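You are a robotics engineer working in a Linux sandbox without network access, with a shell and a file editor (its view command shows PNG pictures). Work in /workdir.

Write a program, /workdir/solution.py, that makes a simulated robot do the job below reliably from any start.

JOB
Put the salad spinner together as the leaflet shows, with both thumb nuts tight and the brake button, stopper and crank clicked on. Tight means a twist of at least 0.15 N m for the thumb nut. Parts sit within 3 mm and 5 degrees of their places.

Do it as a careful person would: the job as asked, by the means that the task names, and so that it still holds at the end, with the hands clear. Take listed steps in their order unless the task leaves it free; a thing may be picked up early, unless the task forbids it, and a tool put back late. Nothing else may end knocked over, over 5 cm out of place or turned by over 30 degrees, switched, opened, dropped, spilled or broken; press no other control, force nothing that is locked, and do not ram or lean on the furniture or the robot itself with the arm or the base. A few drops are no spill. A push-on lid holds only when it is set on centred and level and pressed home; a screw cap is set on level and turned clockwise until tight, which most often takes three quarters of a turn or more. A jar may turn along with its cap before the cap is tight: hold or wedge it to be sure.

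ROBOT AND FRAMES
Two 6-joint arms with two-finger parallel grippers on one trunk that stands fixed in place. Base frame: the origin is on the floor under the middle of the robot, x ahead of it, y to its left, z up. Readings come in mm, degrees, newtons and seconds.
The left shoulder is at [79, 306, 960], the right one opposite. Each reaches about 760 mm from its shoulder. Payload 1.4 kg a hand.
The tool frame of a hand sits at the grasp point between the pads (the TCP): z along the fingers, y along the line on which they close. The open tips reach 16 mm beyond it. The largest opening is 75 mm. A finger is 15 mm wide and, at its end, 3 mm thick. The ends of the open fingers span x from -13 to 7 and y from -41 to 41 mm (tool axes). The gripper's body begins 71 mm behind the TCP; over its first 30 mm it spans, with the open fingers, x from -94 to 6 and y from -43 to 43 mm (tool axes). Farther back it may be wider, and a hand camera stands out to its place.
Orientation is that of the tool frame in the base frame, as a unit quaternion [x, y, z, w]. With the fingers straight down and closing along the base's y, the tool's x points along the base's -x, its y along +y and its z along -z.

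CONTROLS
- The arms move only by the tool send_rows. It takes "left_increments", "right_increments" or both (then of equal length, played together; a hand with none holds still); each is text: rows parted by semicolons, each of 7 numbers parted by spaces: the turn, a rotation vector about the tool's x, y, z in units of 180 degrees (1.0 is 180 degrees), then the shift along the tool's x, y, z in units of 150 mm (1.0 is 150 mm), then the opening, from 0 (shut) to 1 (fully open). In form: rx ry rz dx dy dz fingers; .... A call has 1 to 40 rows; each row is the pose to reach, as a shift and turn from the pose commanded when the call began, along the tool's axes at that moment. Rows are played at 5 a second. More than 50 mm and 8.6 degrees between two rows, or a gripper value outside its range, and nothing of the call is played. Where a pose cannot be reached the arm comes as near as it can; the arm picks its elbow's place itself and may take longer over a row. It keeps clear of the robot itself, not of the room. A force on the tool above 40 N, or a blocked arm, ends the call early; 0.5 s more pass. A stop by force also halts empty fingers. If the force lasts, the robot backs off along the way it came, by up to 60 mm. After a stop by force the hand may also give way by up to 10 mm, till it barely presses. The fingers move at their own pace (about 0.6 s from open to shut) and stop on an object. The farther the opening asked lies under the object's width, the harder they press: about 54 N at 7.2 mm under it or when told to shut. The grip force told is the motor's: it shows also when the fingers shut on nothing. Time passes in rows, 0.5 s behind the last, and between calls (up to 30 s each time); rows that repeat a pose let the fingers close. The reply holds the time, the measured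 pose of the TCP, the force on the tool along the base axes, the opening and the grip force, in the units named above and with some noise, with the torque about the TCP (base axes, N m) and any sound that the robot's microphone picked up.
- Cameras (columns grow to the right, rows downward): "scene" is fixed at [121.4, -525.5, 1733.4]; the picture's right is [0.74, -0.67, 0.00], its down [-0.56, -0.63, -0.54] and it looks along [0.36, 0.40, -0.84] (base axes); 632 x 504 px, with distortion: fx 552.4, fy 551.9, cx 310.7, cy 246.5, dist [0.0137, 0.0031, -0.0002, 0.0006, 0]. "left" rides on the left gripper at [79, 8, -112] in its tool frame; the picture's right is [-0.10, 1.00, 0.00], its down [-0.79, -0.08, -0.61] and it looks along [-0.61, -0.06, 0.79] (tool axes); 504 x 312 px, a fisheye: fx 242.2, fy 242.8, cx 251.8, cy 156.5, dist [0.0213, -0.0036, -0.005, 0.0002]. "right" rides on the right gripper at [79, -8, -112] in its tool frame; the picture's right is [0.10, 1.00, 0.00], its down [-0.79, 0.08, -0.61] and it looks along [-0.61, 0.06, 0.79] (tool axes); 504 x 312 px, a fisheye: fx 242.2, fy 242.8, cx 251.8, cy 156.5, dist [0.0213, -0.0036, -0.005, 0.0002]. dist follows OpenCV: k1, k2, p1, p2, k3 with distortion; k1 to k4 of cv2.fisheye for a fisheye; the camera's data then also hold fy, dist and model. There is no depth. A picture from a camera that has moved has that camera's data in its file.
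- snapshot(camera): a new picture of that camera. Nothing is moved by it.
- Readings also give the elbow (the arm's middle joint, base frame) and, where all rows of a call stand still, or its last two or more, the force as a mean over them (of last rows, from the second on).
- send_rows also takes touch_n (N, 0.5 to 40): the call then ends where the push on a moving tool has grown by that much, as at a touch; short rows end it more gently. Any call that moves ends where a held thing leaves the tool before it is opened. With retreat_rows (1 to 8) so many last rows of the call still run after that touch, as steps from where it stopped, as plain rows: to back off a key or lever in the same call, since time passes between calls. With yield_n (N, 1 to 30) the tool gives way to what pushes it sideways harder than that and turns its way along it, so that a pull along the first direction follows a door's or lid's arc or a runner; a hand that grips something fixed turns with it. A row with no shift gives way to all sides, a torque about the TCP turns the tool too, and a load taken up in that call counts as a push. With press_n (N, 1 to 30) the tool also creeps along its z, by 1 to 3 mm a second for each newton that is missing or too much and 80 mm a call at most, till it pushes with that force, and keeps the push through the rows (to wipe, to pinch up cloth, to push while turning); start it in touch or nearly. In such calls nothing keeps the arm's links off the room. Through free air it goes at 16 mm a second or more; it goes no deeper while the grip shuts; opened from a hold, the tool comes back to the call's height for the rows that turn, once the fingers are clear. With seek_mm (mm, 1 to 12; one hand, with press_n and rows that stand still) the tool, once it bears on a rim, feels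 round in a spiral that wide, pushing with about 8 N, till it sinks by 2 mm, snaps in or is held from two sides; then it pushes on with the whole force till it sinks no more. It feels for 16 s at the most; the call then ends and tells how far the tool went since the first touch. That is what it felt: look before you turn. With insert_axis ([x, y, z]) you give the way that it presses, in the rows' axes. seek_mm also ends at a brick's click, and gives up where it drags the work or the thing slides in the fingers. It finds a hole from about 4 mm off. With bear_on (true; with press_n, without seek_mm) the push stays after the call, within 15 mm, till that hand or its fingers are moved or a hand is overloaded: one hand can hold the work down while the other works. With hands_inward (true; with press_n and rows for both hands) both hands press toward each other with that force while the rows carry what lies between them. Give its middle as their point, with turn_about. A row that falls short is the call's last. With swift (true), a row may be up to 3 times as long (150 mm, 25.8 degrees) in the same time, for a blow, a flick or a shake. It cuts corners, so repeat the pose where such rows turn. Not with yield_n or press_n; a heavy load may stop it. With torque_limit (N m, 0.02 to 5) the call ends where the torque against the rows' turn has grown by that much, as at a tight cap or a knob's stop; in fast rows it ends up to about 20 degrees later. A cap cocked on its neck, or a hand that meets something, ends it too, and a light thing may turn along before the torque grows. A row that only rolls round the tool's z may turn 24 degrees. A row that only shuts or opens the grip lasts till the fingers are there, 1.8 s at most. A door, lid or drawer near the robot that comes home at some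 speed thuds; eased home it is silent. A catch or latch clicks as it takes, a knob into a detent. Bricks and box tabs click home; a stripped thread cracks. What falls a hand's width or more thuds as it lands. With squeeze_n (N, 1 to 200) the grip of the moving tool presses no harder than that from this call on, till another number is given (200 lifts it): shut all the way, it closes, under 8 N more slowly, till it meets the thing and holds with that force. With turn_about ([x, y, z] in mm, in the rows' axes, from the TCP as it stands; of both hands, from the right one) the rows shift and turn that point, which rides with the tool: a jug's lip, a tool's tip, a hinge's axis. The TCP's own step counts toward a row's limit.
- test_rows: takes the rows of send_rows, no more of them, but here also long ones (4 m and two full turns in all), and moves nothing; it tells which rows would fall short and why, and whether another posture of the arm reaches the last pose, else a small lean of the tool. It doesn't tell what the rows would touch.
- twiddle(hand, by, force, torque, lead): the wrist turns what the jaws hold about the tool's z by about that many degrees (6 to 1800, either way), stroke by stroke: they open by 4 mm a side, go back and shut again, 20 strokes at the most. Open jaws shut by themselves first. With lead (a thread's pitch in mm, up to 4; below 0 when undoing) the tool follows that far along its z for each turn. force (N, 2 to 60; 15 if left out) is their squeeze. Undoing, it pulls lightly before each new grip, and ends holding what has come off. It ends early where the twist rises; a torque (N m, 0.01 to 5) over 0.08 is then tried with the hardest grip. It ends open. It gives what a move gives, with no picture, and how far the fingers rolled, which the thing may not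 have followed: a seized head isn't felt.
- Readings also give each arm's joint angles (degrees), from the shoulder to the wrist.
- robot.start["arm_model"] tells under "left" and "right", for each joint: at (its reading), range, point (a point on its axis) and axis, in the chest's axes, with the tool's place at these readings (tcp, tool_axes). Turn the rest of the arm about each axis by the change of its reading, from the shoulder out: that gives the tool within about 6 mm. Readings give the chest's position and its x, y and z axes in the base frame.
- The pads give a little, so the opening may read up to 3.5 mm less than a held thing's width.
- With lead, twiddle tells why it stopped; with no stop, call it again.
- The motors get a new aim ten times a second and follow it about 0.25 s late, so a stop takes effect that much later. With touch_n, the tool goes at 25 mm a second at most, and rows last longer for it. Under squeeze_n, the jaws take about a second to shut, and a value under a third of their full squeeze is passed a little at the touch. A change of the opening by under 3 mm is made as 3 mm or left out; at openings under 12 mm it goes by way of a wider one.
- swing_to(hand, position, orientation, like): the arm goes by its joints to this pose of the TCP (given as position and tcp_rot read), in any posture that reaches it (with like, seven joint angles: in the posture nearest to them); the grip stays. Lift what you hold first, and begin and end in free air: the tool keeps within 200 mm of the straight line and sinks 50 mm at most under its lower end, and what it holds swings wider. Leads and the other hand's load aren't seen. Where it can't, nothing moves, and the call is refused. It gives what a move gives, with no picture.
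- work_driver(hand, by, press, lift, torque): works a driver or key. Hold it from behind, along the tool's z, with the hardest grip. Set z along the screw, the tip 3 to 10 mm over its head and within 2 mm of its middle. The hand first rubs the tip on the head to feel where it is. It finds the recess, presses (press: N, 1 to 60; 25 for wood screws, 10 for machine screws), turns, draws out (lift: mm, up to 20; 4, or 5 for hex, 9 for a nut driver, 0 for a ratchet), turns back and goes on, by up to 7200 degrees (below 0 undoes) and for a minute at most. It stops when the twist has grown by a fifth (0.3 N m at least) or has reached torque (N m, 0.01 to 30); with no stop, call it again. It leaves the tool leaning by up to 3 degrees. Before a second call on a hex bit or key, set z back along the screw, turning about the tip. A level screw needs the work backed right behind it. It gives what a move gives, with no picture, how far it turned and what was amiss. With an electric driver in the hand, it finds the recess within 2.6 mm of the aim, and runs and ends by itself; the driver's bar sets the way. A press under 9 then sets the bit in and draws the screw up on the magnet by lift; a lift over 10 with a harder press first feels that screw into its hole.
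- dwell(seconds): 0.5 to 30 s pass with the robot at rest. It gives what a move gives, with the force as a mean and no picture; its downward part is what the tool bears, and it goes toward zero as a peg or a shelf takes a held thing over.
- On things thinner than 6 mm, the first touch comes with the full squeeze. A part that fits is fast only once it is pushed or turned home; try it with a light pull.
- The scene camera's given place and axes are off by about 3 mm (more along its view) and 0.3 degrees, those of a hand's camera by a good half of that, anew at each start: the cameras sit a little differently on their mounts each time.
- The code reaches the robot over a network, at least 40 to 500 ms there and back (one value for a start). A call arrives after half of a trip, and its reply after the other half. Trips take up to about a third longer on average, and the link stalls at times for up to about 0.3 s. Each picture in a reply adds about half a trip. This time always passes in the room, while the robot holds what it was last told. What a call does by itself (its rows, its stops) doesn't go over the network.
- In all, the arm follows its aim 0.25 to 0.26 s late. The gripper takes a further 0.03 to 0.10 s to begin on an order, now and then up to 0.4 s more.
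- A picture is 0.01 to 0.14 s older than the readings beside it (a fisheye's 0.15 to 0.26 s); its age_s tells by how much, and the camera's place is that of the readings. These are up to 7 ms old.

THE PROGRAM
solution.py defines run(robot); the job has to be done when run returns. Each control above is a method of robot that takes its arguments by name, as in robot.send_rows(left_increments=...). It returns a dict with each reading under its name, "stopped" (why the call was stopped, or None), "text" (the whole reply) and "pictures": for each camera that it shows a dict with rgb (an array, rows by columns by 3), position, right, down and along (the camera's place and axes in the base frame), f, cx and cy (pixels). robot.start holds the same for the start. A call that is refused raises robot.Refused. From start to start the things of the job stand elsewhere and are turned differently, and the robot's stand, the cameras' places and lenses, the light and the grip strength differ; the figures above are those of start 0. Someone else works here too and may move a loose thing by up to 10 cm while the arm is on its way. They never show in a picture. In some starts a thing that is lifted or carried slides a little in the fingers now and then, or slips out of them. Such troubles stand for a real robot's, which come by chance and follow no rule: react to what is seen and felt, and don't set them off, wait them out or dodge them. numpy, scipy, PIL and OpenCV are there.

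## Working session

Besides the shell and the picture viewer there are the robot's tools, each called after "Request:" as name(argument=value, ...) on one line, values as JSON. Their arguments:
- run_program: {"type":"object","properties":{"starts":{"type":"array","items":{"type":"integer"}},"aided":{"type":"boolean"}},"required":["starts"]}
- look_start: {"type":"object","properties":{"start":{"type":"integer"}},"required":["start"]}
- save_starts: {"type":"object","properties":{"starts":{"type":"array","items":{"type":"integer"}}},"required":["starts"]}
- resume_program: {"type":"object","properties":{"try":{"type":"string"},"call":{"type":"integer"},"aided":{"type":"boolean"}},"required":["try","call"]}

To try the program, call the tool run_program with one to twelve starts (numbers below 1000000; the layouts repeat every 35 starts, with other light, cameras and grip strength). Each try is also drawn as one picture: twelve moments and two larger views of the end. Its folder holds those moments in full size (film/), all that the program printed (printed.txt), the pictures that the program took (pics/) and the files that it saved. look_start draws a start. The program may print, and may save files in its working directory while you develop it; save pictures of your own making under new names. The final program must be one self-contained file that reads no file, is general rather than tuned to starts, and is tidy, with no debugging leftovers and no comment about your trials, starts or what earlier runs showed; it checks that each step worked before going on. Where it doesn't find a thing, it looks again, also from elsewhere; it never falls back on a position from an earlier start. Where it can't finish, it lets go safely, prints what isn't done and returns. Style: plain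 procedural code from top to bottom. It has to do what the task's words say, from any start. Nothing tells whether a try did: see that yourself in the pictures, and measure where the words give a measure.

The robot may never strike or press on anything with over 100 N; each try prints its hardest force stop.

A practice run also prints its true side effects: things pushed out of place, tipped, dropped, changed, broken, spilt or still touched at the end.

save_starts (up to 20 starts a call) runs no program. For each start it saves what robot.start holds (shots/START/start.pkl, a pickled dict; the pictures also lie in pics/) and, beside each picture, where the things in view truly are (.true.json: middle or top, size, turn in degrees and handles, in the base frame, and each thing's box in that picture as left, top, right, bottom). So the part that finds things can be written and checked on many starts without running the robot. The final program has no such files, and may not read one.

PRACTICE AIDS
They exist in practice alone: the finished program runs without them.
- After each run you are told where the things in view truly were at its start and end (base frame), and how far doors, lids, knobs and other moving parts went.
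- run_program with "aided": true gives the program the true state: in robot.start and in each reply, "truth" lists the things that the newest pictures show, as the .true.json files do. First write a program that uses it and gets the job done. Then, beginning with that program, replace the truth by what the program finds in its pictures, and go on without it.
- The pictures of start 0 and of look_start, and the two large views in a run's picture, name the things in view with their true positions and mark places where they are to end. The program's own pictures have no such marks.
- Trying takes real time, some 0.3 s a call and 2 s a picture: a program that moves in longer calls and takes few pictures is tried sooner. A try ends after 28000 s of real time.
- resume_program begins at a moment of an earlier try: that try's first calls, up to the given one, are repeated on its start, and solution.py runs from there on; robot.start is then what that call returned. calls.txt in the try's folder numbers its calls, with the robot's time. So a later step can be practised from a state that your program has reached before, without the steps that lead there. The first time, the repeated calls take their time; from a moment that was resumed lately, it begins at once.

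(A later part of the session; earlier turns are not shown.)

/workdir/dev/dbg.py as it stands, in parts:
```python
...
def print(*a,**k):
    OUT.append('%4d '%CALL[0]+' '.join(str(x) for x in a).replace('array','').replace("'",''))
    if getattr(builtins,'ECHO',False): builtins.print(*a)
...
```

```bash
cd /workdir/dev; cat j2.py
```

```text
# ---------------------------------------------------------------- putting it together

def seat(base, point, entry, turns=range(0, 360, 15), forces=(0, 2, 4), top=None, slack=3.5):
    """A part's place on its base. The two meet at the height entry over it; forces work the part down from there.

    Within slack of its place it counts as in. A part that has to click is pushed at the height top over its origin.
    """
    return {"base": base, "poses": np.array([pose(point, rot("z", turn)) for turn in turns]), "entry": entry,
            "forces": forces, "top": top, "slack": slack}


CLICKED = set()
HEXAGON = range(0, 360, 60)
SEATS = {
    "basket": seat("bowl", (0, 0, 10), 14, HEXAGON),
    "lid": seat("bowl", (0, 0, 94.3), 14, [0]),
    "pinion": seat("lid", (0, 0, 0), 10.5, HEXAGON),
    "idler gear": seat("lid", IDLER + (0,), 10),
    "drive gear": seat("lid", DRIVE + (0,), 10, HEXAGON),
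    "cover": seat("lid", (0, 0, 0), 27, [0]),
    "first nut": seat("lid", STUDS[0] + (11,), 5, forces=(0, 2, 3), slack=2.5),
    "second nut": seat("lid", STUDS[1] + (11,), 5, forces=(0, 2, 3), slack=2.5),
    "spring": seat("lid", WELL + (2,), 16, forces=(0, 1), slack=8.0),
    "button": seat("lid", WELL + (9,), 10, top=21),
    "stopper": seat("lid", PORT + (1,), 7, top=20),
    "crank": seat("lid", DRIVE + (21.5,), 10.5, HEXAGON, top=15),
}


def site_costs(sites):
    """How awkward the whole job is with the bowl at each of these poses, or turned a little from it."""
    total = np.zeros(len(sites))
    for name, place in SEATS.items():
        if name not in LARGE:
            total += np.maximum(0, 155 - np.linalg.norm((sites - THINGS[name])[:, :2, 3], axis=1)) / 2.5
        poses = place["poses"][::max(1, len(place["poses"]) // 8)]
        poses = poses if place["base"] == "bowl" else SEATS["lid"]["poses"] @ poses
        slips = np.array([pose(axes=rot("z", turn)) for turn in ((-9, 9) if len(poses) == 1 else (0,))])
        goals = (sites[:, None] @ slips)[:, :, None] @ poses
        costs = [carry_costs(hand, name, grip_options(hand, name), goals).min((2, 3), initial=80.0) for hand in ARMS]
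        total += np.min(costs, 0).max(1) * (2 if "nut" in name else 1)
    return total


def free_sites():
    """Poses for the bowl on bare table, clear of the parts and no nearer to the table's edge than they are."""
    here, points = THINGS["bowl"][:3, 3], GRID[::4, ::4].reshape(-1, 3)
    others = {name: apply(T, PARTS[name]["seed"]) for name, T in THINGS.items() if name != "bowl"}
    points = [point for point in points if ground_at("room", point) > 82 and GROUND["front"] <= point[0] < here[0] + 30 and abs(point[1] - here[1]) < 130
              and all(math.dist(point[:2], other[:2]) > 108 + PARTS[name]["radius"] for name, other in others.items())]
    points = sorted(points, key=lambda point: max(math.dist(point[:2], base[:2]) for base in ARM_BASE.values()))[:14]
    return np.array([pose(np.r_[point[:2], here[2]], rot("z", turn)) for point in points + [here] for turn in range(0, 360, 15)])


def place_bowl(robot):
    """Stands the bowl where both hands can work on it, unless it is well placed as it is."""
    for _ in range(3):
        locate(robot, "bowl")
        sites = free_sites()
        costs = site_costs(np.concatenate([[THINGS["bowl"]], sites]))
        print('sites',len(sites),'now %.0f best %.0f'%(costs[0],costs.min()),THINGS['bowl'][:2,3].round(),round(bearing(THINGS['bowl'][:3,0])))  #D
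        if costs[0] < costs.min() + 15:
            return
        plan = plan_carry("bowl", sites, costs[1:] - costs.min())
        if costs[0] < costs.min() + plan["cost"] + 8:
            return
        print('  to',plan['goal'][:2,3].round(),round(bearing(plan['goal'][:3,0])))  #D
        hand = plan["hand"]
        pick(robot, "bowl", plan)
        held = ARMS[hand]["held"]
        way = bowl_way(hand, held["origin"], plan["goal"], plan["hold"])
        if way is None:
            raise Trouble("the bowl can't be taken to its place")
        play(robot, hand, leading(hand, paced(hand, way, 16.0)))
        held["origin"] = plan["goal"]
        see_held(look(robot, hand))
        set_down(robot, hand, plan["goal"])


def note_base(view, base, place):
    """Notes where a base is, most exactly at a place on it. Returns whether it showed."""
    seen = sight(view, base)
    print('  base',base,seen and ('q%.2f'%seen['quality'],difference(seen['pose'],THINGS[base]).round(1),error(base,seen['pose'])))  #D
    if seen:
        note_place(base, upright(seen["pose"] @ place) @ inverse(place))
    return seen is not None


def hover(robot, hand, base, place, height):
    """Holds the part so high over its place on the base and looks at both. Returns whether the base showed."""
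    for _ in range(3):
        goal = THINGS[base] @ place
        T = raised(hand, shifted(goal @ inverse(in_hand(hand)), UP * height), 0)
        (move if apart(T, aim(hand)) < 20 else go)(robot, hand, T)
        view = look(robot, hand)
        see_held(view)
        if ARMS[hand]["held"]["name"] == "lid" or not note_base(view, base, place):
            return False
        if apart(THINGS[base] @ place, goal) < 8:
            return True
    raise Trouble("the %s doesn't stay in its place" % base)


def greatest_push(hand, T):
    """How hard the hand can push down at T before its soft joints give too far."""
    q = straight(hand, T, T)[0]
    give = difference(forward(hand, pushing(hand, q, 1.0)), forward(hand, q))
    return min(27.0, 104 / np.linalg.norm(give[:3]), 17.3 / np.linalg.norm(give[3:]))


def click_home(robot, hand, goal):
    """Pushes ever harder till the part clicks."""
    most = greatest_push(hand, goal @ inverse(in_hand(hand)))
    for force in list(np.arange(8, most - 1, 4)) + [most]:
        if "snap" not in ARMS[hand]["heard"]:
            press(robot, hand, goal, force)
    press(robot, hand, goal, 0, count=3)


def push_home(robot, name):
    """Pushes a part that stands in its place with the shut fingers. Returns whether it clicked."""
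    point, options = apply(THINGS[name], UP * SEATS[name]["top"]), []
    for hand in ARMS:
        for heading in bearing(point - ARM_BASE[hand]) + np.arange(-60, 61, 15):
            for tilt in (-6, 0, 6, 12, 18, 24, 30):
                T = grip_pose(point, hand_axes(heading, tilt))
                if joints_for(hand, T) is not None:
                    cost = reach_cost(hand, name, T) + crowding(hand, shifted(T, UP * 8), 0, ()) + (tilt / 16) ** 2
                    options.append((cost - greatest_push(hand, T), hand, inverse(THINGS[name]) @ T))
    if not options:
        raise Trouble("the %s is out of reach" % name)
    _, hand, hold = min(options, key=lambda option: option[0])
    ARMS[hand].update(opening=0.0, heard="")
    go(robot, hand, shifted(THINGS[name] @ hold, UP * 30))
    if not note_base(look(robot, hand), "lid", inverse(THINGS["lid"]) @ THINGS[name]):
        raise Trouble("the lid doesn't show")
    print('  push',name,hand,'most %.0f'%greatest_push(hand,THINGS[name]@hold))  #D
    lower(robot, hand, THINGS[name] @ hold, 3.0)
    click_home(robot, hand, THINGS[name] @ hold)
    lift(robot, hand, 45)
    return "snap" in ARMS[hand]["heard"]


# Shifts along and across the hand's heading, to try where a part sticks; and turns, to find a hexagon's fit.
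SHIFTS = [(0, 0), (0, 0), (2.5, 0), (-2.5, 0), (0, 2.2), (0, -2.2), (5, 0), (-5, 0), (3, 2.5), (-3, -2.5), (3, -2.5), (-3, 2.5)]
TURNS = [(0, 0, turn) for turn in (0, 15, -15, 30)]


def insert(robot, hand, name, place):
    """Puts the held part in its place, trying a little differently each time it sticks. Returns the place that it took."""
    spec = SEATS[name]
    base, entry = spec["base"], spec["entry"]
    tries = [shift + (0,) for shift in SHIFTS]
    if name == "pinion":
        tries = TURNS + tries[2:6] + TURNS[1:]
    for count, (along, across, turn) in enumerate(tries):
        tried, high = place @ pose(axes=rot("z", turn)), max(headroom(name), entry + 30)
        if count % 4 == 0 and not hover(robot, hand, base, tried, high) and (count or name != "lid"):
            locate(robot, base, other_hand(hand))
            hover(robot, hand, base, tried, high)
        hover(robot, hand, base, tried, entry + 14)
        goal = shifted(THINGS[base] @ tried, rot("z", bearing(aim(hand)[:3, 1]) - 90) @ (along, across, 0))
        lower(robot, hand, shifted(goal, UP * entry), 4.5)
        height = push_down(robot, hand, goal, spec["forces"])
        if name == "lid":
            rub(robot, hand, goal, 4.0, 6.0 * (height > 3))
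            height = push_down(robot, hand, goal, spec["forces"][1:])
        print('  insert',name,'try',along,across,turn,'height %.1f'%height)  #D
        # Fingertips that reach below a part touch down first, and leave it the last bit to slide.
        overhang = np.clip(1 - apply(inverse(in_hand(hand)), FINGERTIPS)[:, 2].min(), 0, 3)
        if -6 < height < spec["slack"] + overhang:
            if spec["top"]:
                click_home(robot, hand, goal)
            return tried
        if name == "spring" and abs(height - 15) < 6:
            # It stands on the well's rim, whose height tells how far it is from the camera.
            line = in_hand(hand)[:3, 3] - MOUNT[hand][:3, 3]
            ARMS[hand]["held"]["place"] = shifted(in_hand(hand), line * (15 - height) / (aim(hand)[2, :3] @ line))
        relax(robot, hand)
        lift(robot, hand, entry + 14 - height, 6.0)
    raise Trouble("the %s won't go into its place" % name)


def shows_in_place(robot, name):
    """Whether a part that was put in is seen in its place, from one side or another."""
    base = SEATS[name]["base"]
    for turn, tilt in ((0, 5), (45, 15), (-45, 15)):
        point = apply(THINGS[name], PARTS[name]["seed"])
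        hand = "left" if point[1] > 0 else "right"
        ARMS[hand]["opening"] = 1.0
        go(robot, hand, viewpoint(hand, point, turn, tilt, 220 if name in LARGE else 180, ASSEMBLY))
        view = look(robot, hand)
        if base == "lid" and not note_base(view, base, inverse(THINGS[base]) @ THINGS[name]):
            locate(robot, base)
            continue
        seen = sighting(view, name, THINGS[name], leeway(view, name, 3.0), (6, 4, 3, 2, 2))
        miss = difference(seen["pose"], THINGS[name])
        print('  check',name,hand,'q%.2f'%seen['quality'],miss.round(1),relative(name))  #D
        off, askew = np.linalg.norm(miss[:3]), np.linalg.norm(miss[3:5])
        if seen["quality"] > 0.38 and off < (9 if base == "bowl" else 5) and askew < 2.5 and abs(miss[5]) < 5:
            return True
    return False


def put_in(robot, name):
    """Fetches a part and puts it in its place."""
    base, poses = SEATS[name]["base"], SEATS[name]["poses"]
    bowl_open = base == "bowl" and ("lid" not in THINGS or apart(THINGS["lid"], THINGS["bowl"]) > 150)
    if bowl_open:
        locate(robot, "bowl")
    locate(robot, name)
    plan = plan_carry(name, THINGS[base] @ poses)
    hand, place = plan["hand"], inverse(THINGS[base]) @ plan["goal"]
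    if name == "lid" and bowl_open:
        # The held lid hides the bowl, so the empty hand looks at it from where it will hold the lid.
        ARMS[hand]["opening"] = 1.0
        go(robot, hand, shifted(plan["goal"] @ plan["hold"], UP * 30))
        if not note_base(look(robot, hand), "bowl", np.eye(4)):
            raise Trouble("the bowl doesn't show")
    pick(robot, name, plan)
    ARMS[hand]["heard"] = ""
    place = insert(robot, hand, name, place)
    if "snap" in ARMS[hand]["heard"]:
        CLICKED.add(name)
    release(robot, hand)
    THINGS[name] = THINGS[base] @ place
    ASSEMBLY.append(name)


def join_lid(*names):
    for name in names:
        JOINED[name] = [moved(piece, inverse(THINGS["lid"]) @ THINGS[name]) for piece in PARTS[name]["solids"]]


def fit_part(robot, name):
    """Puts a part in its place and makes sure that it is there: by its click, else by looking."""
    if name not in ASSEMBLY:
        put_in(robot, name)
    if SEATS[name]["top"] and (name in CLICKED or push_home(robot, name)):
        join_lid(name)
    elif not shows_in_place(robot, name):
        ASSEMBLY.remove(name)
        raise Trouble("the %s doesn't show in its place" % name)
    elif SEATS[name]["top"]:
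        raise Trouble("the %s didn't click" % name)
    elif name == "basket":
        PARTS["bowl"].update(FILLED_BOWL)
        ASSEMBLY.remove(name)
        del THINGS[name]
    elif name == "lid":
        locate(robot, name)
    elif name == "cover":
        join_lid("drive gear", "cover")


def plan_stroke(hand, point):
    """The longest clockwise stroke about an upright axis: its worth, the hand's tilt, and its headings."""
    best, headings = (-math.inf, 0, []), bearing(point - ARM_BASE[hand]) + np.arange(90, -91, -5)
    for tilt in (2, 10, 18, 26, 34):
        poses = np.array([grip_pose(point, hand_axes(heading, tilt)) for heading in headings])
        labels, count = ndimage.label((strain(hand, poses) < 7) & np.isfinite(strain(hand, shifted(poses, UP * 16))))
        for label in range(1, count + 1):
            best = max(best, (5 * np.sum(labels == label) - 2.5 * tilt, tilt, list(headings[labels == label])))
    return best


def twist(hand):
    return ARMS[hand]["reply"][hand + "_ft_torque"][2]


def turn_nut(robot, hand, point, tilt, headings):
    """One stroke, pushing down so that the bowl stays put. Returns how far it turned, and whether the nut is tight."""
    arm = ARMS[hand]
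    way = [straight(hand, T, T)[0] - arm["sag"] for T in (grip_pose(point, hand_axes(heading, tilt)) for heading in headings)]
    rows, done, firm = leading(hand, way), 0, 0
    while done < len(way) - 1:
        ahead = min(len(way) - 1, done + (1 if firm else 5))
        part = rows[done + 1:ahead + 1]
        play(robot, hand, [pushing(hand, q, 20 if firm else 12) for q in part + part[-1:] * 2])
        done = ahead
        print('    turn',5*done,'M',arm['reply'][hand+'_ft_torque'],'F',arm['reply'][hand+'_force'],'lag %.1f'%(read_joints(hand)-arm['command'])[5])  #D
        firm = firm + 1 if twist(hand) > 0.17 else 0
        if (firm > 1 and twist(hand) > 0.3) or (firm > 4 and twist(hand) > 0.26):
            return 5 * done, True
    return 5 * done, False


def tighten(robot, name):
    """Screws a nut down, stroke by stroke."""
    stud = SEATS[name]["poses"][0][:3, 3] * (1, 1, 0)
    tips = stud + UP * 24.5
    hand = max(ARMS, key=lambda hand: plan_stroke(hand, apply(THINGS["lid"], tips))[0] + 10 * (hand == "right"))
    arm, turned = ARMS[hand], 0.0
    arm["opening"] = 38 / 75
    while turned < 3200:
        point = apply(THINGS["lid"], tips)
        _, tilt, headings = plan_stroke(hand, point)
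        if len(headings) < 5:
            raise Trouble("the %s is out of reach" % name)
        first = hand_axes(headings[0], tilt)
        if turned == 0:
            T = grip_pose(point, first)
            go(robot, hand, raised(hand, T, T[2, 3] + 30))
        else:
            back = [hand_axes(heading, tilt) for heading in headings[::-2] if heading > last] + [first]
            back = [grip_pose(point + UP * 3, axes) for axes in back]
            play(robot, hand, leading(hand, [straight(hand, T, T)[0] - arm["sag"] for T in back]))
        note_base(look(robot, hand), "lid", pose(stud))
        if math.dist(apply(THINGS["lid"], tips), point) > 10:
            raise Trouble("the lid isn't where it was")
        print('  stroke',hand,'tilt',tilt,5*len(headings)-5,relative(name))  #D
        point = apply(THINGS["lid"], tips)
        T = grip_pose(point, first)
        if turned == 0:
            move(robot, hand, T, 8.0)
        arrive(robot, hand, straight(hand, T, T)[0], 2.0)
        set_fingers(robot, hand, 0, 4)
        if abs(finger_gap(hand) - 24) > 4:
            raise Trouble("the %s isn't on its stud" % name)
        angle, tight = turn_nut(robot, hand, point, tilt, headings)
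        turned, last = turned + angle, headings[0] - angle
        relax(robot, hand)
        set_fingers(robot, hand, 38, 3)
        if tight:
            print('  tight after',turned)  #D
            THINGS[name] = THINGS["lid"] @ pose(stud + UP * 4.8)
            join_lid(name)
            lift(robot, hand, 50)
            return locate(robot, "lid", hand)
    raise Trouble("the %s doesn't get tight" % name)


# ---------------------------------------------------------------- the job

def recover(robot):
    """After a trouble: frees the hands, and puts down what they still hold."""
    for hand, arm in ARMS.items():
        if np.linalg.norm((aim(hand) - rest_pose(hand))[:3, 3]) < 40 and not arm["stopped"] and not arm["held"]:
            continue
        relax(robot, hand)
        if arm["held"] and not in_grip(hand):
            THINGS[arm["held"]["name"]] = upright(held_pose(hand), arm["held"]["origin"][2, 3])
            arm["held"] = None
        if not arm["held"]:
            set_fingers(robot, hand, max(finger_gap(hand) + 12, 30))
        lift(robot, hand, min(45.0, CRUISE + 10 - aim(hand)[2, 3]))
        if arm["stopped"]:
            swing(robot, hand, arm["command"])
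        if arm["held"]:
            set_down(robot, hand, free_spot(hand))


def persist(robot, action, *arguments):
    """Does a step, starting it afresh after a trouble. Returns whether it got done."""
    for attempt in range(8):
        try:
            if attempt:
                recover(robot)
                if "front" in GROUND and action is not clear_hands:
                    locate(robot, "lid" if "lid" in ASSEMBLY else "bowl")
            action(robot, *arguments)
            return True
        except (Trouble, robot.Refused) as trouble:
            print("trouble: %s" % trouble)
    return False


def clear_hands(robot):
    recover(robot)
    for hand in ARMS:
        park(robot, hand)


def job_steps():
    steps = [("survey the table", survey), ("find the parts", find_parts), ("place the bowl", place_bowl)]
    for name in SEATS:
        steps.append(("fit the " + name, fit_part, name))
        if "nut" in name:
            steps.append(("tighten the " + name, tighten, name))
    return steps


def run(robot):
    ARMS.update({hand: new_arm(robot.start, hand) for hand in ARM_BASE})
    steps = job_steps()
    while steps and persist(robot, *steps[0][1:]):
        steps.pop(0)
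    if not persist(robot, clear_hands):
        steps.append(("take the hands away",))
    print("not done: " + ", ".join(step[0] for step in steps) if steps else "the salad spinner is put together")
```

```bash
cd /workdir; grep -n "plan button" runs/041_start131/out.txt; awk '/== spring/,/== button/' runs/041_start131/out.txt | grep -v "arrive\|    off\|press" | cut -c1-170 | head -90
```

```text
597: 810 plan button right cost 0.0 grip [0. 0. 9.] q [-31.  29.  30. -62.   3.   1.] [ 51.  31.  -1. -33.   3.   9.] tilt 0
746:1025 plan button right cost 0.1 grip [0. 0. 9.] q [  9.  20.  46. -69.   3.  -1.] [ 52.  31.  -0. -34.   3.  17.] tilt 0
 808 == spring call 808 t 2150.7
 810   look button right (q0.84, ([-0.2,  0.2, -0. , -0. , -0. , -0. ]), E[-1.5 -0.2 0.5 y0 t0])
 810 plan button right cost 0.0 grip [0. 0. 9.] q [-31.  29.  30. -62.   3.   1.] [ 51.  31.  -1. -33.   3.   9.] tilt 0
 812   pick look button q0.82 [-0.7 -0.6  0.  -0.  -0.  -0. ] E[-2.2 -0.8 0.5 y0 t0]
 814   pick look button q0.85 [ 0.3  0.3  0.  -0.  -0.  -0. ] E[-1.8 -0.5 0.4 y0 t0]
 818   lowered 1 [-0.4 -0.4 -0.9  0.4  0.   0. ] [-1.7, 0.6, 1.2]
 821   held button q0.88 [ 0.3 -0.1 -0.  -0.1 -0.6 -0. ] gap 27.2 E[-1.2 0.2 -0.2 y0 t1]
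 823   held button q0.59 [ 0.2 -0.2 -0.  -0.2  0.1  0. ] gap 27.2 E[-0.2 -1.3 3.5 y0 t2]
 823   base lid (q0.84, ([-0.7, -0.6, -0.4,  0.8,  0.2,  0.2]), E[-1.1 -0.6 3.0 y0 t0])
 825   held button q0.51 [ 0.1 -0.   0.  -0.4  0.1  0. ] gap 27.2 E[-0.3 -0.7 3.4 y0 t2]
 825   base lid (q0.83, ([-0.3,  0.7, -0.4,  0.8,  0.1,  0.2]), E[-1.4 -0.0 3.3 y0 t0])
 834   lowered 4 [ 1.7  1.2 -3.3  0.4 -0.4 -0.2] [-1.0, -1.3, 2.9]
 837   insert button try 0 0 0 height 9.0
 841   held button q0.51 [-0.  -0.   0.  -0.1 -0.   0. ] gap 27.2 E[-0.6 -0.1 4.3 y0 t2]
 841   base lid (q0.79, ([-0.1,  0.2, -0.6,  0.8,  0.1,  0.1]), E[-1.5 0.0 3.5 y0 t0])
 850   lowered 4 [-1.2 -1.  -3.3 -0.5  0.5  0.2] [-0.5, -2.5, 4.0]
 853   insert button try 0 0 0 height 7.2
 857   held button q0.51 [ 0.1  0.1 -0.   0.2 -0.5  0. ] gap 27.2 E[-1.7 -0.6 4.0 y0 t2]
 857   base lid (q0.79, ([-0.6,  0. , -0.8,  0.8,  0.2,  0.2]), E[-2.1 -0.2 3.4 y-0 t0])
 864   lowered 4 [-1.  -1.1 -3.2 -0.5  0.5  0.2] [-1.1, -1.4, 4.2]
 867   insert button try 2.5 0 0 height 7.5
 871   held button q0.53 [ 0.1  0.  -0.   0.1 -0.3  0. ] gap 27.2 E[-0.6 -0.5 3.6 y0 t2]
 871   base lid (q0.81, ([ 0.9, -0.3, -0.9,  0.8,  0.2, -0.3]), E[-1.2 -0.6 3.2 y-1 t0])
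 878   lowered 4 [-1.2 -0.4 -2.8 -0.5  0.5  0. ] [-0.4, -1.1, 4.5]
 881   insert button try -2.5 0 0 height 8.0
 885   held button q0.56 [-0.  -0.  -0.  -0.2  0.   0. ] gap 27.2 E[0.1 -1.1 3.5 y0 t2]
 885   base lid (q0.83, ([ 0.1,  0.4, -0.7,  0.8,  0.1, -0.2]), E[-1.1 -0.3 3.3 y-1 t0])
 887   held button q0.51 [ 0.  -0.  -0.   0.1 -0.  -0. ] gap 27.2 E[-0.1 -0.6 4.2 y0 t1]
 887   base lid (q0.81, ([ 0.2,  0.4, -1. ,  0.9,  0.1,  0.2]), E[-0.9 -0.1 3.1 y-1 t0])
 894   lowered 4 [-0.3 -0.  -3.1 -0.5  0.5  0.3] [-1.1, -1.9, 4.5]
 897   insert button try 0 2.2 0 height 7.3
 901   held button q0.51 [ 0.   0.1 -0.   0.3 -0.2  0. ] gap 27.2 E[-0.9 -0.3 3.8 y0 t1]
 901   base lid (q0.79, ([-0.6, -0.3, -0.9,  0.8,  0.3,  0. ]), E[-1.5 -0.5 3.1 y-1 t0])
 911   lowered 4 [ 0.6  0.7 -3.   0.1 -0.   0.2] [-1.1, -0.6, 4.6]
 914   insert button try 0 -2.2 0 height 7.5
 918   held button q0.53 [ 0.1  0.  -0.   0.  -0.3  0. ] gap 27.2 E[-1.3 -0.6 3.9 y0 t1]
 918   base lid (q0.85, ([-0.9,  0.5, -0.8,  0.8,  0.3,  0.3]), E[-2.4 -0.2 3.1 y-0 t0])
 924   lowered 1 [ 1.8  1.1  4.9  0.9 -0.8  0.1] [-1.0, -0.8, 4.6]
 928   insert button try 5 0 0 height 7.6
 932   held button q0.53 [ 0.1  0.  -0.  -0.1 -0.4  0. ] gap 27.2 E[-0.7 -0.2 4.2 y0 t2]
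 932   base lid (q0.81, ([ 0.8,  0.3, -0.6,  1. ,  0.2, -0.2]), E[-1.5 -0.0 3.3 y-1 t0])
 942   lowered 4 [-0.2  0.5 -3.2 -0.1  0.1  0.2] [-0.7, -2.0, 3.9]
 945   insert button try -5 0 0 height 7.1
 949   held button q0.64 [ 0.1  0.   0.   0.1 -0.3  0. ] gap 27.2 E[-0.9 -0.9 3.5 y0 t1]
 949   base lid (q0.83, ([-0.6,  0.3, -1.1,  0.8,  0.3,  0. ]), E[-2.1 0.1 3.1 y-1 t0])
 951   held button q0.53 [ 0.  0.  0. -0. -0.  0.] gap 27.2 E[0.0 -1.0 3.7 y0 t2]
 951   base lid (q0.82, ([ 0.7, -0.8, -0.9,  0.8,  0.2, -0.1]), E[-1.3 -0.8 3.0 y-1 t0])
 961   lowered 4 [ 0.4  0.9 -2.6  0.2  0.4  0. ] [-1.4, -0.3, 5.7]
 964   insert button try 3 2.5 0 height 7.7
 968   held button q0.53 [ 0.1 -0.   0.  -0.2 -0.1  0. ] gap 27.2 E[0.5 -1.5 4.2 y0 t3]
 968   base lid (q0.79, ([ 0.3, -0.1, -0.4,  0.8,  0.2,  0. ]), E[-1.0 -1.0 3.4 y-1 t0])
 975   lowered 4 [-1.6 -0.6 -3.  -0.5  0.5 -0.1] [-2.1, -1.3, 2.7]
 978   insert button try -3 -2.5 0 height 7.1
 982   held button q0.51 [ 0.1  0.  -0.   0.2 -0.2  0. ] gap 27.2 E[-1.0 -0.2 4.0 y0 t2]
 982   base lid (q0.84, ([-1.2,  1.2, -1.1,  0.8,  0.2,  0.2]), E[-2.2 0.1 3.1 y-0 t0])
 992   lowered 4 [ 1.1  1.7 -3.   0.   0.1  0.1] [-1.4, -1.5, 4.5]
 995   insert button try 3 -2.5 0 height 7.6
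 999   held button q0.52 [-0.   0.   0.  -0.2 -0.2  0. ] gap 27.2 E[-1.4 0.1 4.1 y0 t2]
 999   base lid (q0.81, ([-0.1,  0.5, -0.5,  1.1,  0.2,  0.1]), E[-2.3 0.5 3.4 y-0 t0])
1006   lowered 4 [-0.5 -0.3 -3.2 -0.4  0.4  0.1] [-0.9, -1.0, 5.1]
1009   insert button try -3 2.5 0 height 7.3
1011 trouble: the button wont go into its place
1023   look lid right (q0.80, ([ 1.5,  0. , -2.7,  0.8,  0.1, -0.2]), E[-0.7 0.3 1.8 y-0 t0])
1025   look button right (q0.76, ([ 0.2, -1. , -0. , -0. ,  0. , -0. ]), E[-1.4 -0.5 0.5 y0 t0])
1025 plan button right cost 0.1 grip [0. 0. 9.] q [  9.  20.  46. -69.   3.  -1.] [ 52.  31.  -0. -34.   3.  17.] tilt 0
1027   pick look button q0.73 [-0.4  0.4  0.  -0.  -0.  -0. ] E[-1.9 -0.1 0.5 y0 t0]
1029   pick look button q0.73 [ 0.2 -0.2  0.  -0.  -0.  -0. ] E[-1.7 -0.3 0.4 y0 t0]
1034   lowered 1 [-0.7  0.1 -1.5  0.3  0.1  0. ] [-1.1, 0.5, 0.1]
1037   held button q0.91 [-0.1  0.7  0.  -0.5 -0.5  0. ] gap 26.9 E[-2.4 1.1 -0.3 y0 t0]
1039   held button q0.61 [-0.1 -0.  -0.   0.2  0.1 -0. ] gap 26.9 E[-0.7 -1.1 4.5 y0 t2]
1039   base lid (q0.84, ([-0.7, -0.8,  1.4,  1. ,  0.3,  0. ]), E[-1.4 -0.4 3.1 y-0 t0])
1041   held button q0.51 [ 0.4 -0.4  0.  -0.8  0.2  0. ] gap 26.9 E[-1.2 -0.3 3.2 y0 t2]
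1041   base lid (q0.89, ([-0.7,  0.3, -1. ,  1. ,  0.2,  0.1]), E[-2.0 -0.3 3.1 y-0 t0])
1048   lowered 4 [-1.4 -1.  -3.  -0.4  0.4  0.2] [-1.3, -1.0, 4.7]
1051   insert button try 0 0 0 height 7.3
1055   held button q0.53 [ 0.1 -0.  -0.   0.2 -0.2  0. ] gap 26.7 E[-0.8 -0.3 3.8 y0 t0]
1055   base lid (q0.85, ([-0. , -0. , -1.2,  0.9,  0.2, -0. ]), E[-2.0 -0.5 2.9 y-0 t0])
1064   lowered 4 [-0.1 -0.2 -8.9 -0.4  0.5  0.2] [-0.3, -1.6, -0.7]
1065   !! None snap
1068   insert button try 0 0 0 height -1.4
1072 == button call 1072 t 2843.0
```

```bash
cd /workdir; for r in runs/04[01]_start*; do echo $r $(grep "plan button" $r/out.txt | sed 's/.*plan button//; s/grip.*\] \[/[/' | head -1) $(grep "held button" $r/out.txt | head -3 | awk '{print $4}') "|" $(grep "insert button" $r/out.txt | awk '{print $NF}') "|" $(grep "insert spring" $r/out.txt | awk '{print $NF}'); done; cat dev/pc.py; cat dev/ov.py
```

```text
runs/040_start42 right cost 0.3 [ 42. 37. -10. -37. 4. -2.] tilt 8 q0.91 q0.86 q0.84 | 8.9 -0.2 | 1.6
runs/040_start45 right cost 0.3 [ 44. 46. -27. -31. 2. 5.] tilt 8 q0.79 q0.75 q0.82 | 9.1 0.3 | 1.5
runs/040_start49 right cost 3.6 [ 35. 53. -37. -38. -3. -2.] tilt 24 q0.91 q0.80 q0.64 | 8.1 -0.4 | -1.0
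runs/040_start54 right cost 1.1 [ 26. 47. -27. -34. 4. 8.] tilt 16 q0.91 q0.65 q0.65 | -1.2 | 2.0
runs/040_start62 right cost 4.5 [ 52. 52. -32. -52. 1. 3.] tilt 32 q0.85 q0.63 q0.66 | -1.0 | 1.2
runs/040_start63 right cost 4.8 [ 47. 54. -35. -51. 3. -0.] tilt 32 q0.74 q0.58 q0.43 | -0.5 | -0.7
runs/040_start64 | |
runs/040_start69 right cost 2.3 [ 32. 43. -18. -48. 0. -0.] tilt 24 q0.71 q0.87 q0.71 | 8.0 -0.8 | 0.4
runs/040_start71 right cost 0.5 [ 54. 42. -19. -31. -2. -0.] tilt 8 q0.84 q0.74 q0.72 | 8.2 8.9 8.1 0.2 | -1.0
runs/040_start72 right cost 1.1 [ 46. 48. -29. -33. -1. -6.] tilt 16 q0.77 q0.80 q0.78 | 1.1 | 0.2
runs/040_start74 right cost 0.3 [ 32. 35. -6. -35. -1. -1.] tilt 8 q0.84 q0.88 q0.91 | 0.7 | 3.7 4.1 4.0 15.9 14.7 15.4 15.2 15.8 1.6
runs/040_start76 right cost 1.1 [ 44. 46. -26. -38. 4. 2.] tilt 16 q0.82 q0.66 q0.68 | 10.5 0.1 | 7.2 -0.8
runs/041_start108 right cost 0.5 [ 50. 37. -10. -31. -3. -33.] tilt 8 q0.91 q0.88 q0.88 | 11.6 1.9 | -0.6
runs/041_start110 right cost 0.3 [ 53. 40. -15. -32. -4. -16.] tilt 8 q0.84 q0.79 q0.79 | -0.4 | 14.6 0.5
runs/041_start117 right cost 1.2 [ 49. 47. -27. -34. -2. -17.] tilt 16 q0.86 q0.66 q0.70 | -0.7 | -2.4
runs/041_start120 | |
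runs/041_start121 right cost 0.3 [ 47. 34. -7. -37. -1. -2.] tilt 8 q0.86 q0.77 q0.81 | -0.6 | 15.2 -0.4
runs/041_start122 right cost 0.4 [ 46. 32. -1. -36. -3. -25.] tilt 8 q0.91 q0.91 q0.91 | 0.3 | 2.2
runs/041_start125 right cost 0.1 [ 41. 31. 1. -29. -1. 4.] tilt 0 q0.91 q0.67 q0.67 | -1.0 | -1.9
runs/041_start126 right cost 0.3 [ 32. 40. -15. -31. -1. -9.] tilt 8 q0.84 q0.63 q0.47 | -1.0 | -0.5
runs/041_start128 right cost 1.1 [ 36. 44. -22. -34. -4. -14.] tilt 16 q0.89 q0.68 q0.65 | 0.7 | 2.3
runs/041_start129 right cost 0.3 [ 46. 38. -13. -35. 0. -14.] tilt 8 q0.86 q0.71 q0.73 | -0.1 | 1.1
runs/041_start130 right cost 0.8 [ 46. 48. -30. -29. 1. -9.] tilt 8 q0.81 q0.67 q0.67 | 11.4 1.2 | 19.9 -1.9
runs/041_start131 right cost 0.0 [ 51. 31. -1. -33. 3. 9.] tilt 0 q0.88 q0.59 q0.51 | 9.0 7.2 7.5 8.0 7.3 7.5 7.6 7.1 7.7 7.1 7.6 7.3 7.3 -1.4 | 12.0 14.8 16.9 0.5
import sys,pickle,glob,cv2,numpy as np
d=glob.glob('/workdir/runs/'+sys.argv[1])[0]; L=pickle.load(open(d+'/log.pkl','rb')); I=[]; cols=int(sys.argv[3]) if len(sys.argv)>3 else 3
first=L[0].get('first',0)
for k in eval(sys.argv[2]):
    for n,p in L[k-first]['reply']['pictures'].items():
        im=cv2.resize(p['rgb'],(504,312))[::-1,::-1,::-1].copy(); cv2.putText(im,'%d %s'%(k,n),(2,12),0,.45,(0,255,255)); I.append(im)
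while len(I)%cols: I.append(I[0]*0)
cv2.imwrite('/tmp/a.png',np.vstack([np.hstack(I[i:i+cols]) for i in range(0,len(I),cols)]))
"""ov.py RUN calls name [zoom] : crops of the snapshots at these calls, with the model drawn at the true pose (relative to the calibrated camera)"""
from sol import *
L=load_run(sys.argv[1]); f=L[0].get('first',0); calls=eval(sys.argv[2]); name=sys.argv[3]; z=float(sys.argv[4]) if len(sys.argv)>4 else 3; half=int(sys.argv[5]) if len(sys.argv)>5 else 55
V=[v for v in logged_views(L) if v['call']+f in calls]; I=[]
for v in V:
    TRUTH[0]=v['truth']; r=true_of(name,v['tool'][:3,3])
    c=project(v['picture'],apply(inverse(v['camera']),apply(r[0],PARTS[name]['seed']))) if r else np.array([252,146])
    x0=int(np.clip(c[0]-half,0,504-2*half)); y0=int(np.clip(c[1]-half,0,312-2*half))
    im=cv2.resize(v['picture']['rgb'][y0:y0+2*half,x0:x0+2*half,::-1],None,fx=z,fy=z,interpolation=cv2.INTER_CUBIC)
    if r and len(sys.argv)>6:
        e=visible_edges(v['picture'],PARTS[name]['solids'],inverse(v['camera'])@r[0],v['hand'])
        for p in e['pixel']: cv2.circle(im,tuple(np.round((p-[x0,y0]+.5)*z-.5).astype(int)),1,(0,0,255),-1)
    im=im[::-1,::-1].copy(); cv2.putText(im,str(v['call']+f),(2,12),0,.45,(0,255,255)); I.append(im)
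cols=4
while len(I)%cols: I.append(I[0]*0)
cv2.imwrite('/tmp/a.png',np.vstack([np.hstack(I[i:i+cols]) for i in range(0,len(I),cols)]))
```

```bash
cd /workdir/dev; sed -n 560,600p ../runs/041_start131/out.txt | cut -c1-150; sed -n 605,625p ../runs/041_start131/out.txt | cut -c1-150; python3 ov.py 041_start131 "[808,823,825,841,857,1023,1041,1055]" spring 3 55; cat t60.py
```

```text
 765     press 0 4.0 [ 0.9  2.1 12.4  0.3 -0.4  0.2] F [0.1, -0.3, -0.1] 
 766     press 1 4.0 [ 1.7  2.3 12.   0.5 -0.5  0.1] F [0.4, 2.9, 3.4] 
 766   insert spring try 0 0 0 height 12.0
 770   held spring q0.38 [-2.7  4.2 -0.  -0.1 -0.  -0. ] gap 11.3 E[1.9 -3.6 5.1 y0 t2]
 770   base lid (q0.83, ([-0.7,  0.3, -0.8,  0.9,  0.2,  0.1]), E[-1.8 0.1 4.0 y-0 t0])
 772     arrive [0.5 0.8 3.9]
 772     off [-0.23 -0.22] [-10.3  -1.4   0.9  -0.1]
 776   lowered 4 [-0.2 -0.9 -2.  -0.7  0.4  0.1] [-1.1, -1.7, 5.5]
 777     press 0 4.0 [ 0.8 -0.4 15.  -0.2 -0.5  0.1] F [1.0, 3.0, 4.7] 
 778     press 1 4.0 [ 1.  -1.2 14.8 -0.2 -0.5  0.1] F [0.4, 0.1, 2.1] 
 778   insert spring try 0 0 0 height 14.8
 782   held spring q0.67 [-2.6  3.5 -0.  -0.1 -0.1 -0. ] gap 11.3 E[-0.7 -0.6 6.4 y0 t1]
 782   base lid (q0.84, ([ 0.1, -0.2, -1.4,  1. ,  0.2, -0.1]), E[-1.7 -0.1 3.5 y-0 t0])
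 784     arrive [-0.1  0.2 -1.1]
 784     off [-0.   -0.43] [-5.6 -0.8  0.5  0.3]
 786   lowered 2 [-0.7  0.4 -0.  -0.1  0.1 -0.2] [-1.7, -0.4, 5.5]
 787     press 0 4.0 [ 0.   1.5 17.1  0.1 -0.5  0.1] F [1.2, 1.9, 4.0] 
 788     press 1 4.0 [ 0.1  0.5 16.9 -0.  -0.4  0.2] F [0.0, 0.3, 0.4] 
 788   insert spring try 2.5 0 0 height 16.9
 792   held spring q0.60 [ 0.7 -3.6 -0.   0.1  0.  -0. ] gap 11.3 E[1.4 -4.6 3.5 y0 t1]
 792   base lid (q0.92, ([ 0.9, -1. , -0.5,  1. ,  0.2, -0.1]), E[-0.9 -1.1 3.9 y-1 t0])
 794     arrive [ 0.5 -0.4 -1.6]
 794     off [-0.71 -0.01] [-5.  -0.9  0.5 -0. ]
 795     off [-0.78 -1.65] [-4.6 -1.2  0.5 -0.1]
 796     off [-0.46 -1.93] [-4.9 -1.2  0.6 -0.1]
 797     off [-1.11 -1.45] [-4.9 -1.2  0.7  0.1]
 798   lowered 1 [ 0.  -0.2 -3.8 -0.   0.2 -0.1] [-1.2, -1.1, 0.4]
 799     press 0 4.0 [ 0.6 -0.1  6.4  0.1 -0.  -0.1] F [-0.3, -0.2, 0.3] 
 800     press 0 4.0 [ 0.8  0.   2.5  0.1 -0.   0. ] F [0.5, 1.9, -0.7] 
 801     press 0 2.5 [ 0.4  1.1  4.3  0.7 -0.3  0.2] F [-0.3, -0.9, -0.3] 
 802     press 1 4.0 [ 1.4  0.   0.7  0.3 -0.3  0. ] F [-0.2, 1.6, -0.1] 
 803     press 1 0.7 [ 0.9 -0.   0.5  0.3 -0.2  0.1] F [0.2, 0.4, 1.8] 
 803   insert spring try -2.5 0 0 height 0.5
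 808   base lid (q0.80, ([ 0.4,  1.2, -2.4,  1. ,  0.2,  0.4]), E[-0.4 0.0 2.4 y-0 t0])
 808   check spring right q0.86 [-0.3 -1.2 -0.   0.  -0.   0. ] R[0.6 -0.3 -3.0 y-146 t0]
 808 == spring call 808 t 2150.7
 810   look button right (q0.84, ([-0.2,  0.2, -0. , -0. , -0. , -0. ]), E[-1.5 -0.2 0.5 y0 t0])
 810 plan button right cost 0.0 grip [0. 0. 9.] q [-31.  29.  30. -62.   3.   1.] [ 51.  31.  -1. -33.   3.   9.] tilt 0
 812   pick look button q0.82 [-0.7 -0.6  0.  -0.  -0.  -0. ] E[-2.2 -0.8 0.5 y0 t0]
 814   pick look button q0.85 [ 0.3  0.3  0.  -0.  -0.  -0. ] E[-1.8 -0.5 0.4 y0 t0]
 816     arrive [ 1.1 -1.2 -0.8]
 823   held button q0.59 [ 0.2 -0.2 -0.  -0.2  0.1  0. ] gap 27.2 E[-0.2 -1.3 3.5 y0 t2]
 823   base lid (q0.84, ([-0.7, -0.6, -0.4,  0.8,  0.2,  0.2]), E[-1.1 -0.6 3.0 y0 t0])
 825   held button q0.51 [ 0.1 -0.   0.  -0.4  0.1  0. ] gap 27.2 E[-0.3 -0.7 3.4 y0 t2]
 825   base lid (q0.83, ([-0.3,  0.7, -0.4,  0.8,  0.1,  0.2]), E[-1.4 -0.0 3.3 y0 t0])
 827     arrive [-1.4 -2.3  0. ]
 827     off [1.36 2.39] [-6.7 -0.7  0.7  0.1]
 828     off [-1.83 -3.08] [-5.7 -1.8  1.4 -0.2]
 829     off [-1.51 -2.02] [-6.3 -1.5  1.4 -0.2]
 830     off [-1.96 -2.65] [-6.3 -1.7  1.6  0.1]
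 834   lowered 4 [ 1.7  1.2 -3.3  0.4 -0.4 -0.2] [-1.0, -1.3, 2.9]
 835     press 0 4.0 [ 2.4  3.6  8.2  0.7 -0.6  0. ] F [0.3, 1.2, 1.3] 
 836     press 2 4.0 [ 2.2  2.5  7.5  0.7 -0.7 -0. ] F [0.4, 0.6, 2.1] 
 837     press 4 0.0 [ 1.2  2.8  9.   0.2 -0.3  0.2] F [-0.6, -1.1, -0.1] 
 837   insert button try 0 0 0 height 9.0
 841   held button q0.51 [-0.  -0.   0.  -0.1 -0.   0. ] gap 27.2 E[-0.6 -0.1 4.3 y0 t2]
 841   base lid (q0.79, ([-0.1,  0.2, -0.6,  0.8,  0.1,  0.1]), E[-1.5 0.0 3.5 y0 t0])
 843     arrive [0.8 2.8 3.4]
 844     arrive [-1.6 -2.6 -3.5]
 845     arrive [0.9 0.7 3.5]
 845     off [-0.57 -0.31] [-10.   -1.4   1.1  -0.1]
 850   lowered 4 [-1.2 -1.  -3.3 -0.5  0.5  0.2] [-0.5, -2.5, 4.0]
import sys,pickle,glob,numpy as np
d=glob.glob('/workdir/runs/'+sys.argv[1])[0]; L=pickle.load(open(d+'/log.pkl','rb')); names=sys.argv[2].split(','); last={}
for i,c in enumerate(L):
    r=c['reply']
    if r.get('pictures'):
        for t in r.get('truth',[]):
            if t['name'] in names and 'centre' in t:
                v=np.r_[t['centre'],t.get('yaw') or 0]
                if t['name'] not in last or np.abs(v-last[t['name']]).max()>float(sys.argv[3]):
                    print(i,r.get('time'),t['name'],t['centre'],t.get('yaw'),t.get('tilt')); last[t['name']]=v
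```

View /tmp/a.png

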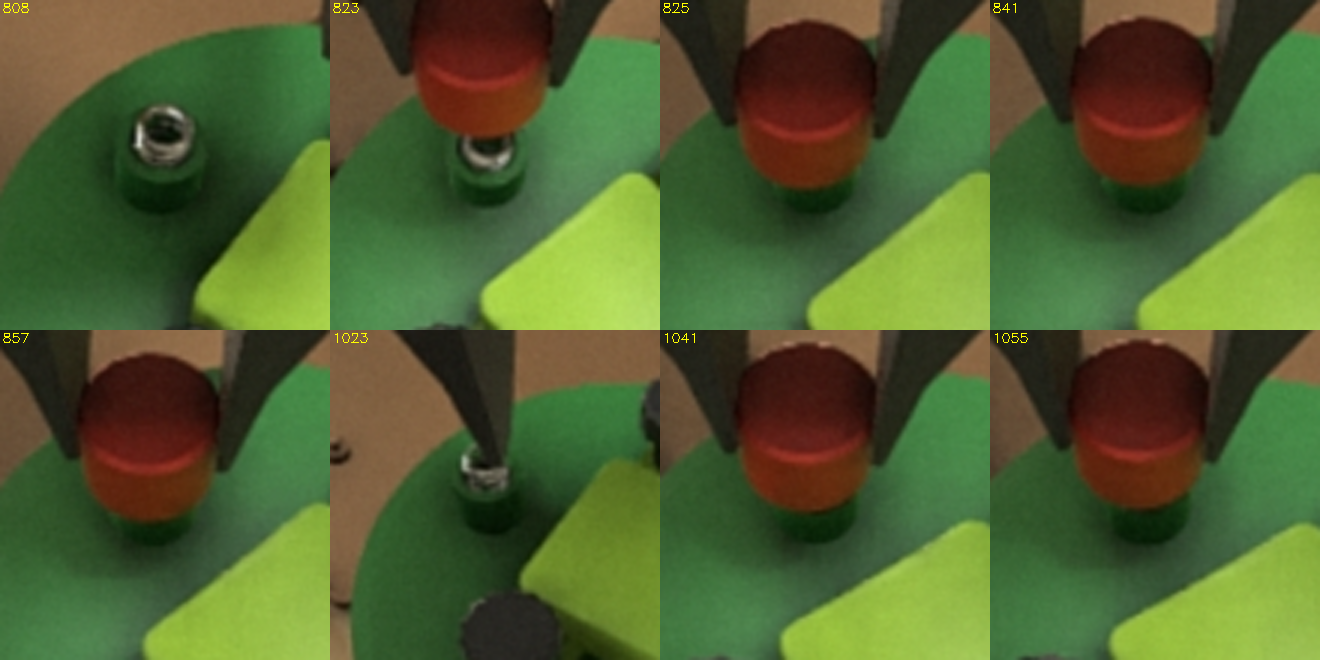

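```bash
cd /workdir; python3 - <<'E'
import glob,re,collections
C=collections.defaultdict(list)
for d in sorted(glob.glob('runs/04[01]_start*')):
    c=collections.Counter()
    for l in open(d+'/out.txt'):
        m=re.search(r'insert (.*) try',l)
        if m: c[m.group(1)]+=1
    for k,v in c.items(): C[k].append(v)
for k,v in C.items(): print(k,v)
E
for r in runs/04[01]_start*; do grep -h "isnt in the grip" $r/out.txt | sed "s|^|$r |"; done; grep -h "thud" runs/0[34]*/out.txt | head -20; cat runs/041_start120/printed.txt | tail -5; ls runs/041_start120; tail -3 runs/041_start131/calls.txt | cut -c1-200
```

```text
basket [1, 1, 1, 1, 1, 1, 1, 1, 1, 1, 1, 1, 1, 1, 1, 1, 1, 1, 1, 1, 1, 1, 1, 1]
lid [1, 1, 1, 1, 1, 1, 1, 1, 1, 1, 1, 1, 1, 1, 1, 1, 1, 1, 1, 1, 1, 1, 1, 1]
pinion [1, 1, 1, 1, 1, 1, 1, 1, 1, 1, 1, 1, 1, 1, 1, 1, 1, 1, 1, 1, 1, 1, 1, 1]
idler gear [1, 1, 1, 1, 1, 1, 1, 1, 1, 1, 1, 1, 1, 1, 1, 1, 1, 1, 1, 1, 1, 1, 1, 1]
drive gear [1, 1, 1, 2, 1, 1, 1, 1, 1, 1, 1, 1, 1, 1, 1, 1, 2, 1, 1, 1, 1, 1, 1, 1]
cover [1, 1, 1, 1, 1, 1, 1, 1, 1, 1, 1, 1, 1, 1, 2, 1, 1, 1, 1, 1, 1, 1, 1]
first nut [1, 1, 1, 1, 2, 1, 1, 1, 1, 1, 1, 1, 1, 1, 1, 1, 1, 1, 1, 1, 1, 1, 1]
second nut [1, 1, 1, 1, 1, 1, 1, 1, 1, 1, 1, 1, 1, 1, 1, 1, 1, 1, 1, 1, 1, 1]
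spring [1, 1, 1, 1, 1, 1, 1, 1, 1, 9, 2, 1, 2, 1, 2, 1, 1, 1, 1, 1, 2, 4]
button [2, 2, 2, 1, 1, 1, 2, 4, 1, 1, 2, 2, 1, 1, 1, 1, 1, 1, 1, 1, 2, 14]
stopper [1, 1, 1, 1, 1, 1, 14, 2, 1, 1, 1, 1, 1, 1, 1, 1, 1, 1, 2, 1, 1, 1]
crank [2, 2, 1, 1, 1, 1, 1, 2, 1, 1, 1, 1, 1, 1, 1, 1, 1, 1, 1, 1, 1, 1]
 819   !! None thud
 939   !! None thud, thud
 943   !! None thud
1021   !! None thud, thud
 539 FAILED Trouble(fit the cover)
calls.txt
film
film.png
log.pkl
out.txt
pics
printed.txt
solution.py
1139 3022.0 s send_rows
1140 3024.1 s send_rows
1141 3027.7 s send_rows
```

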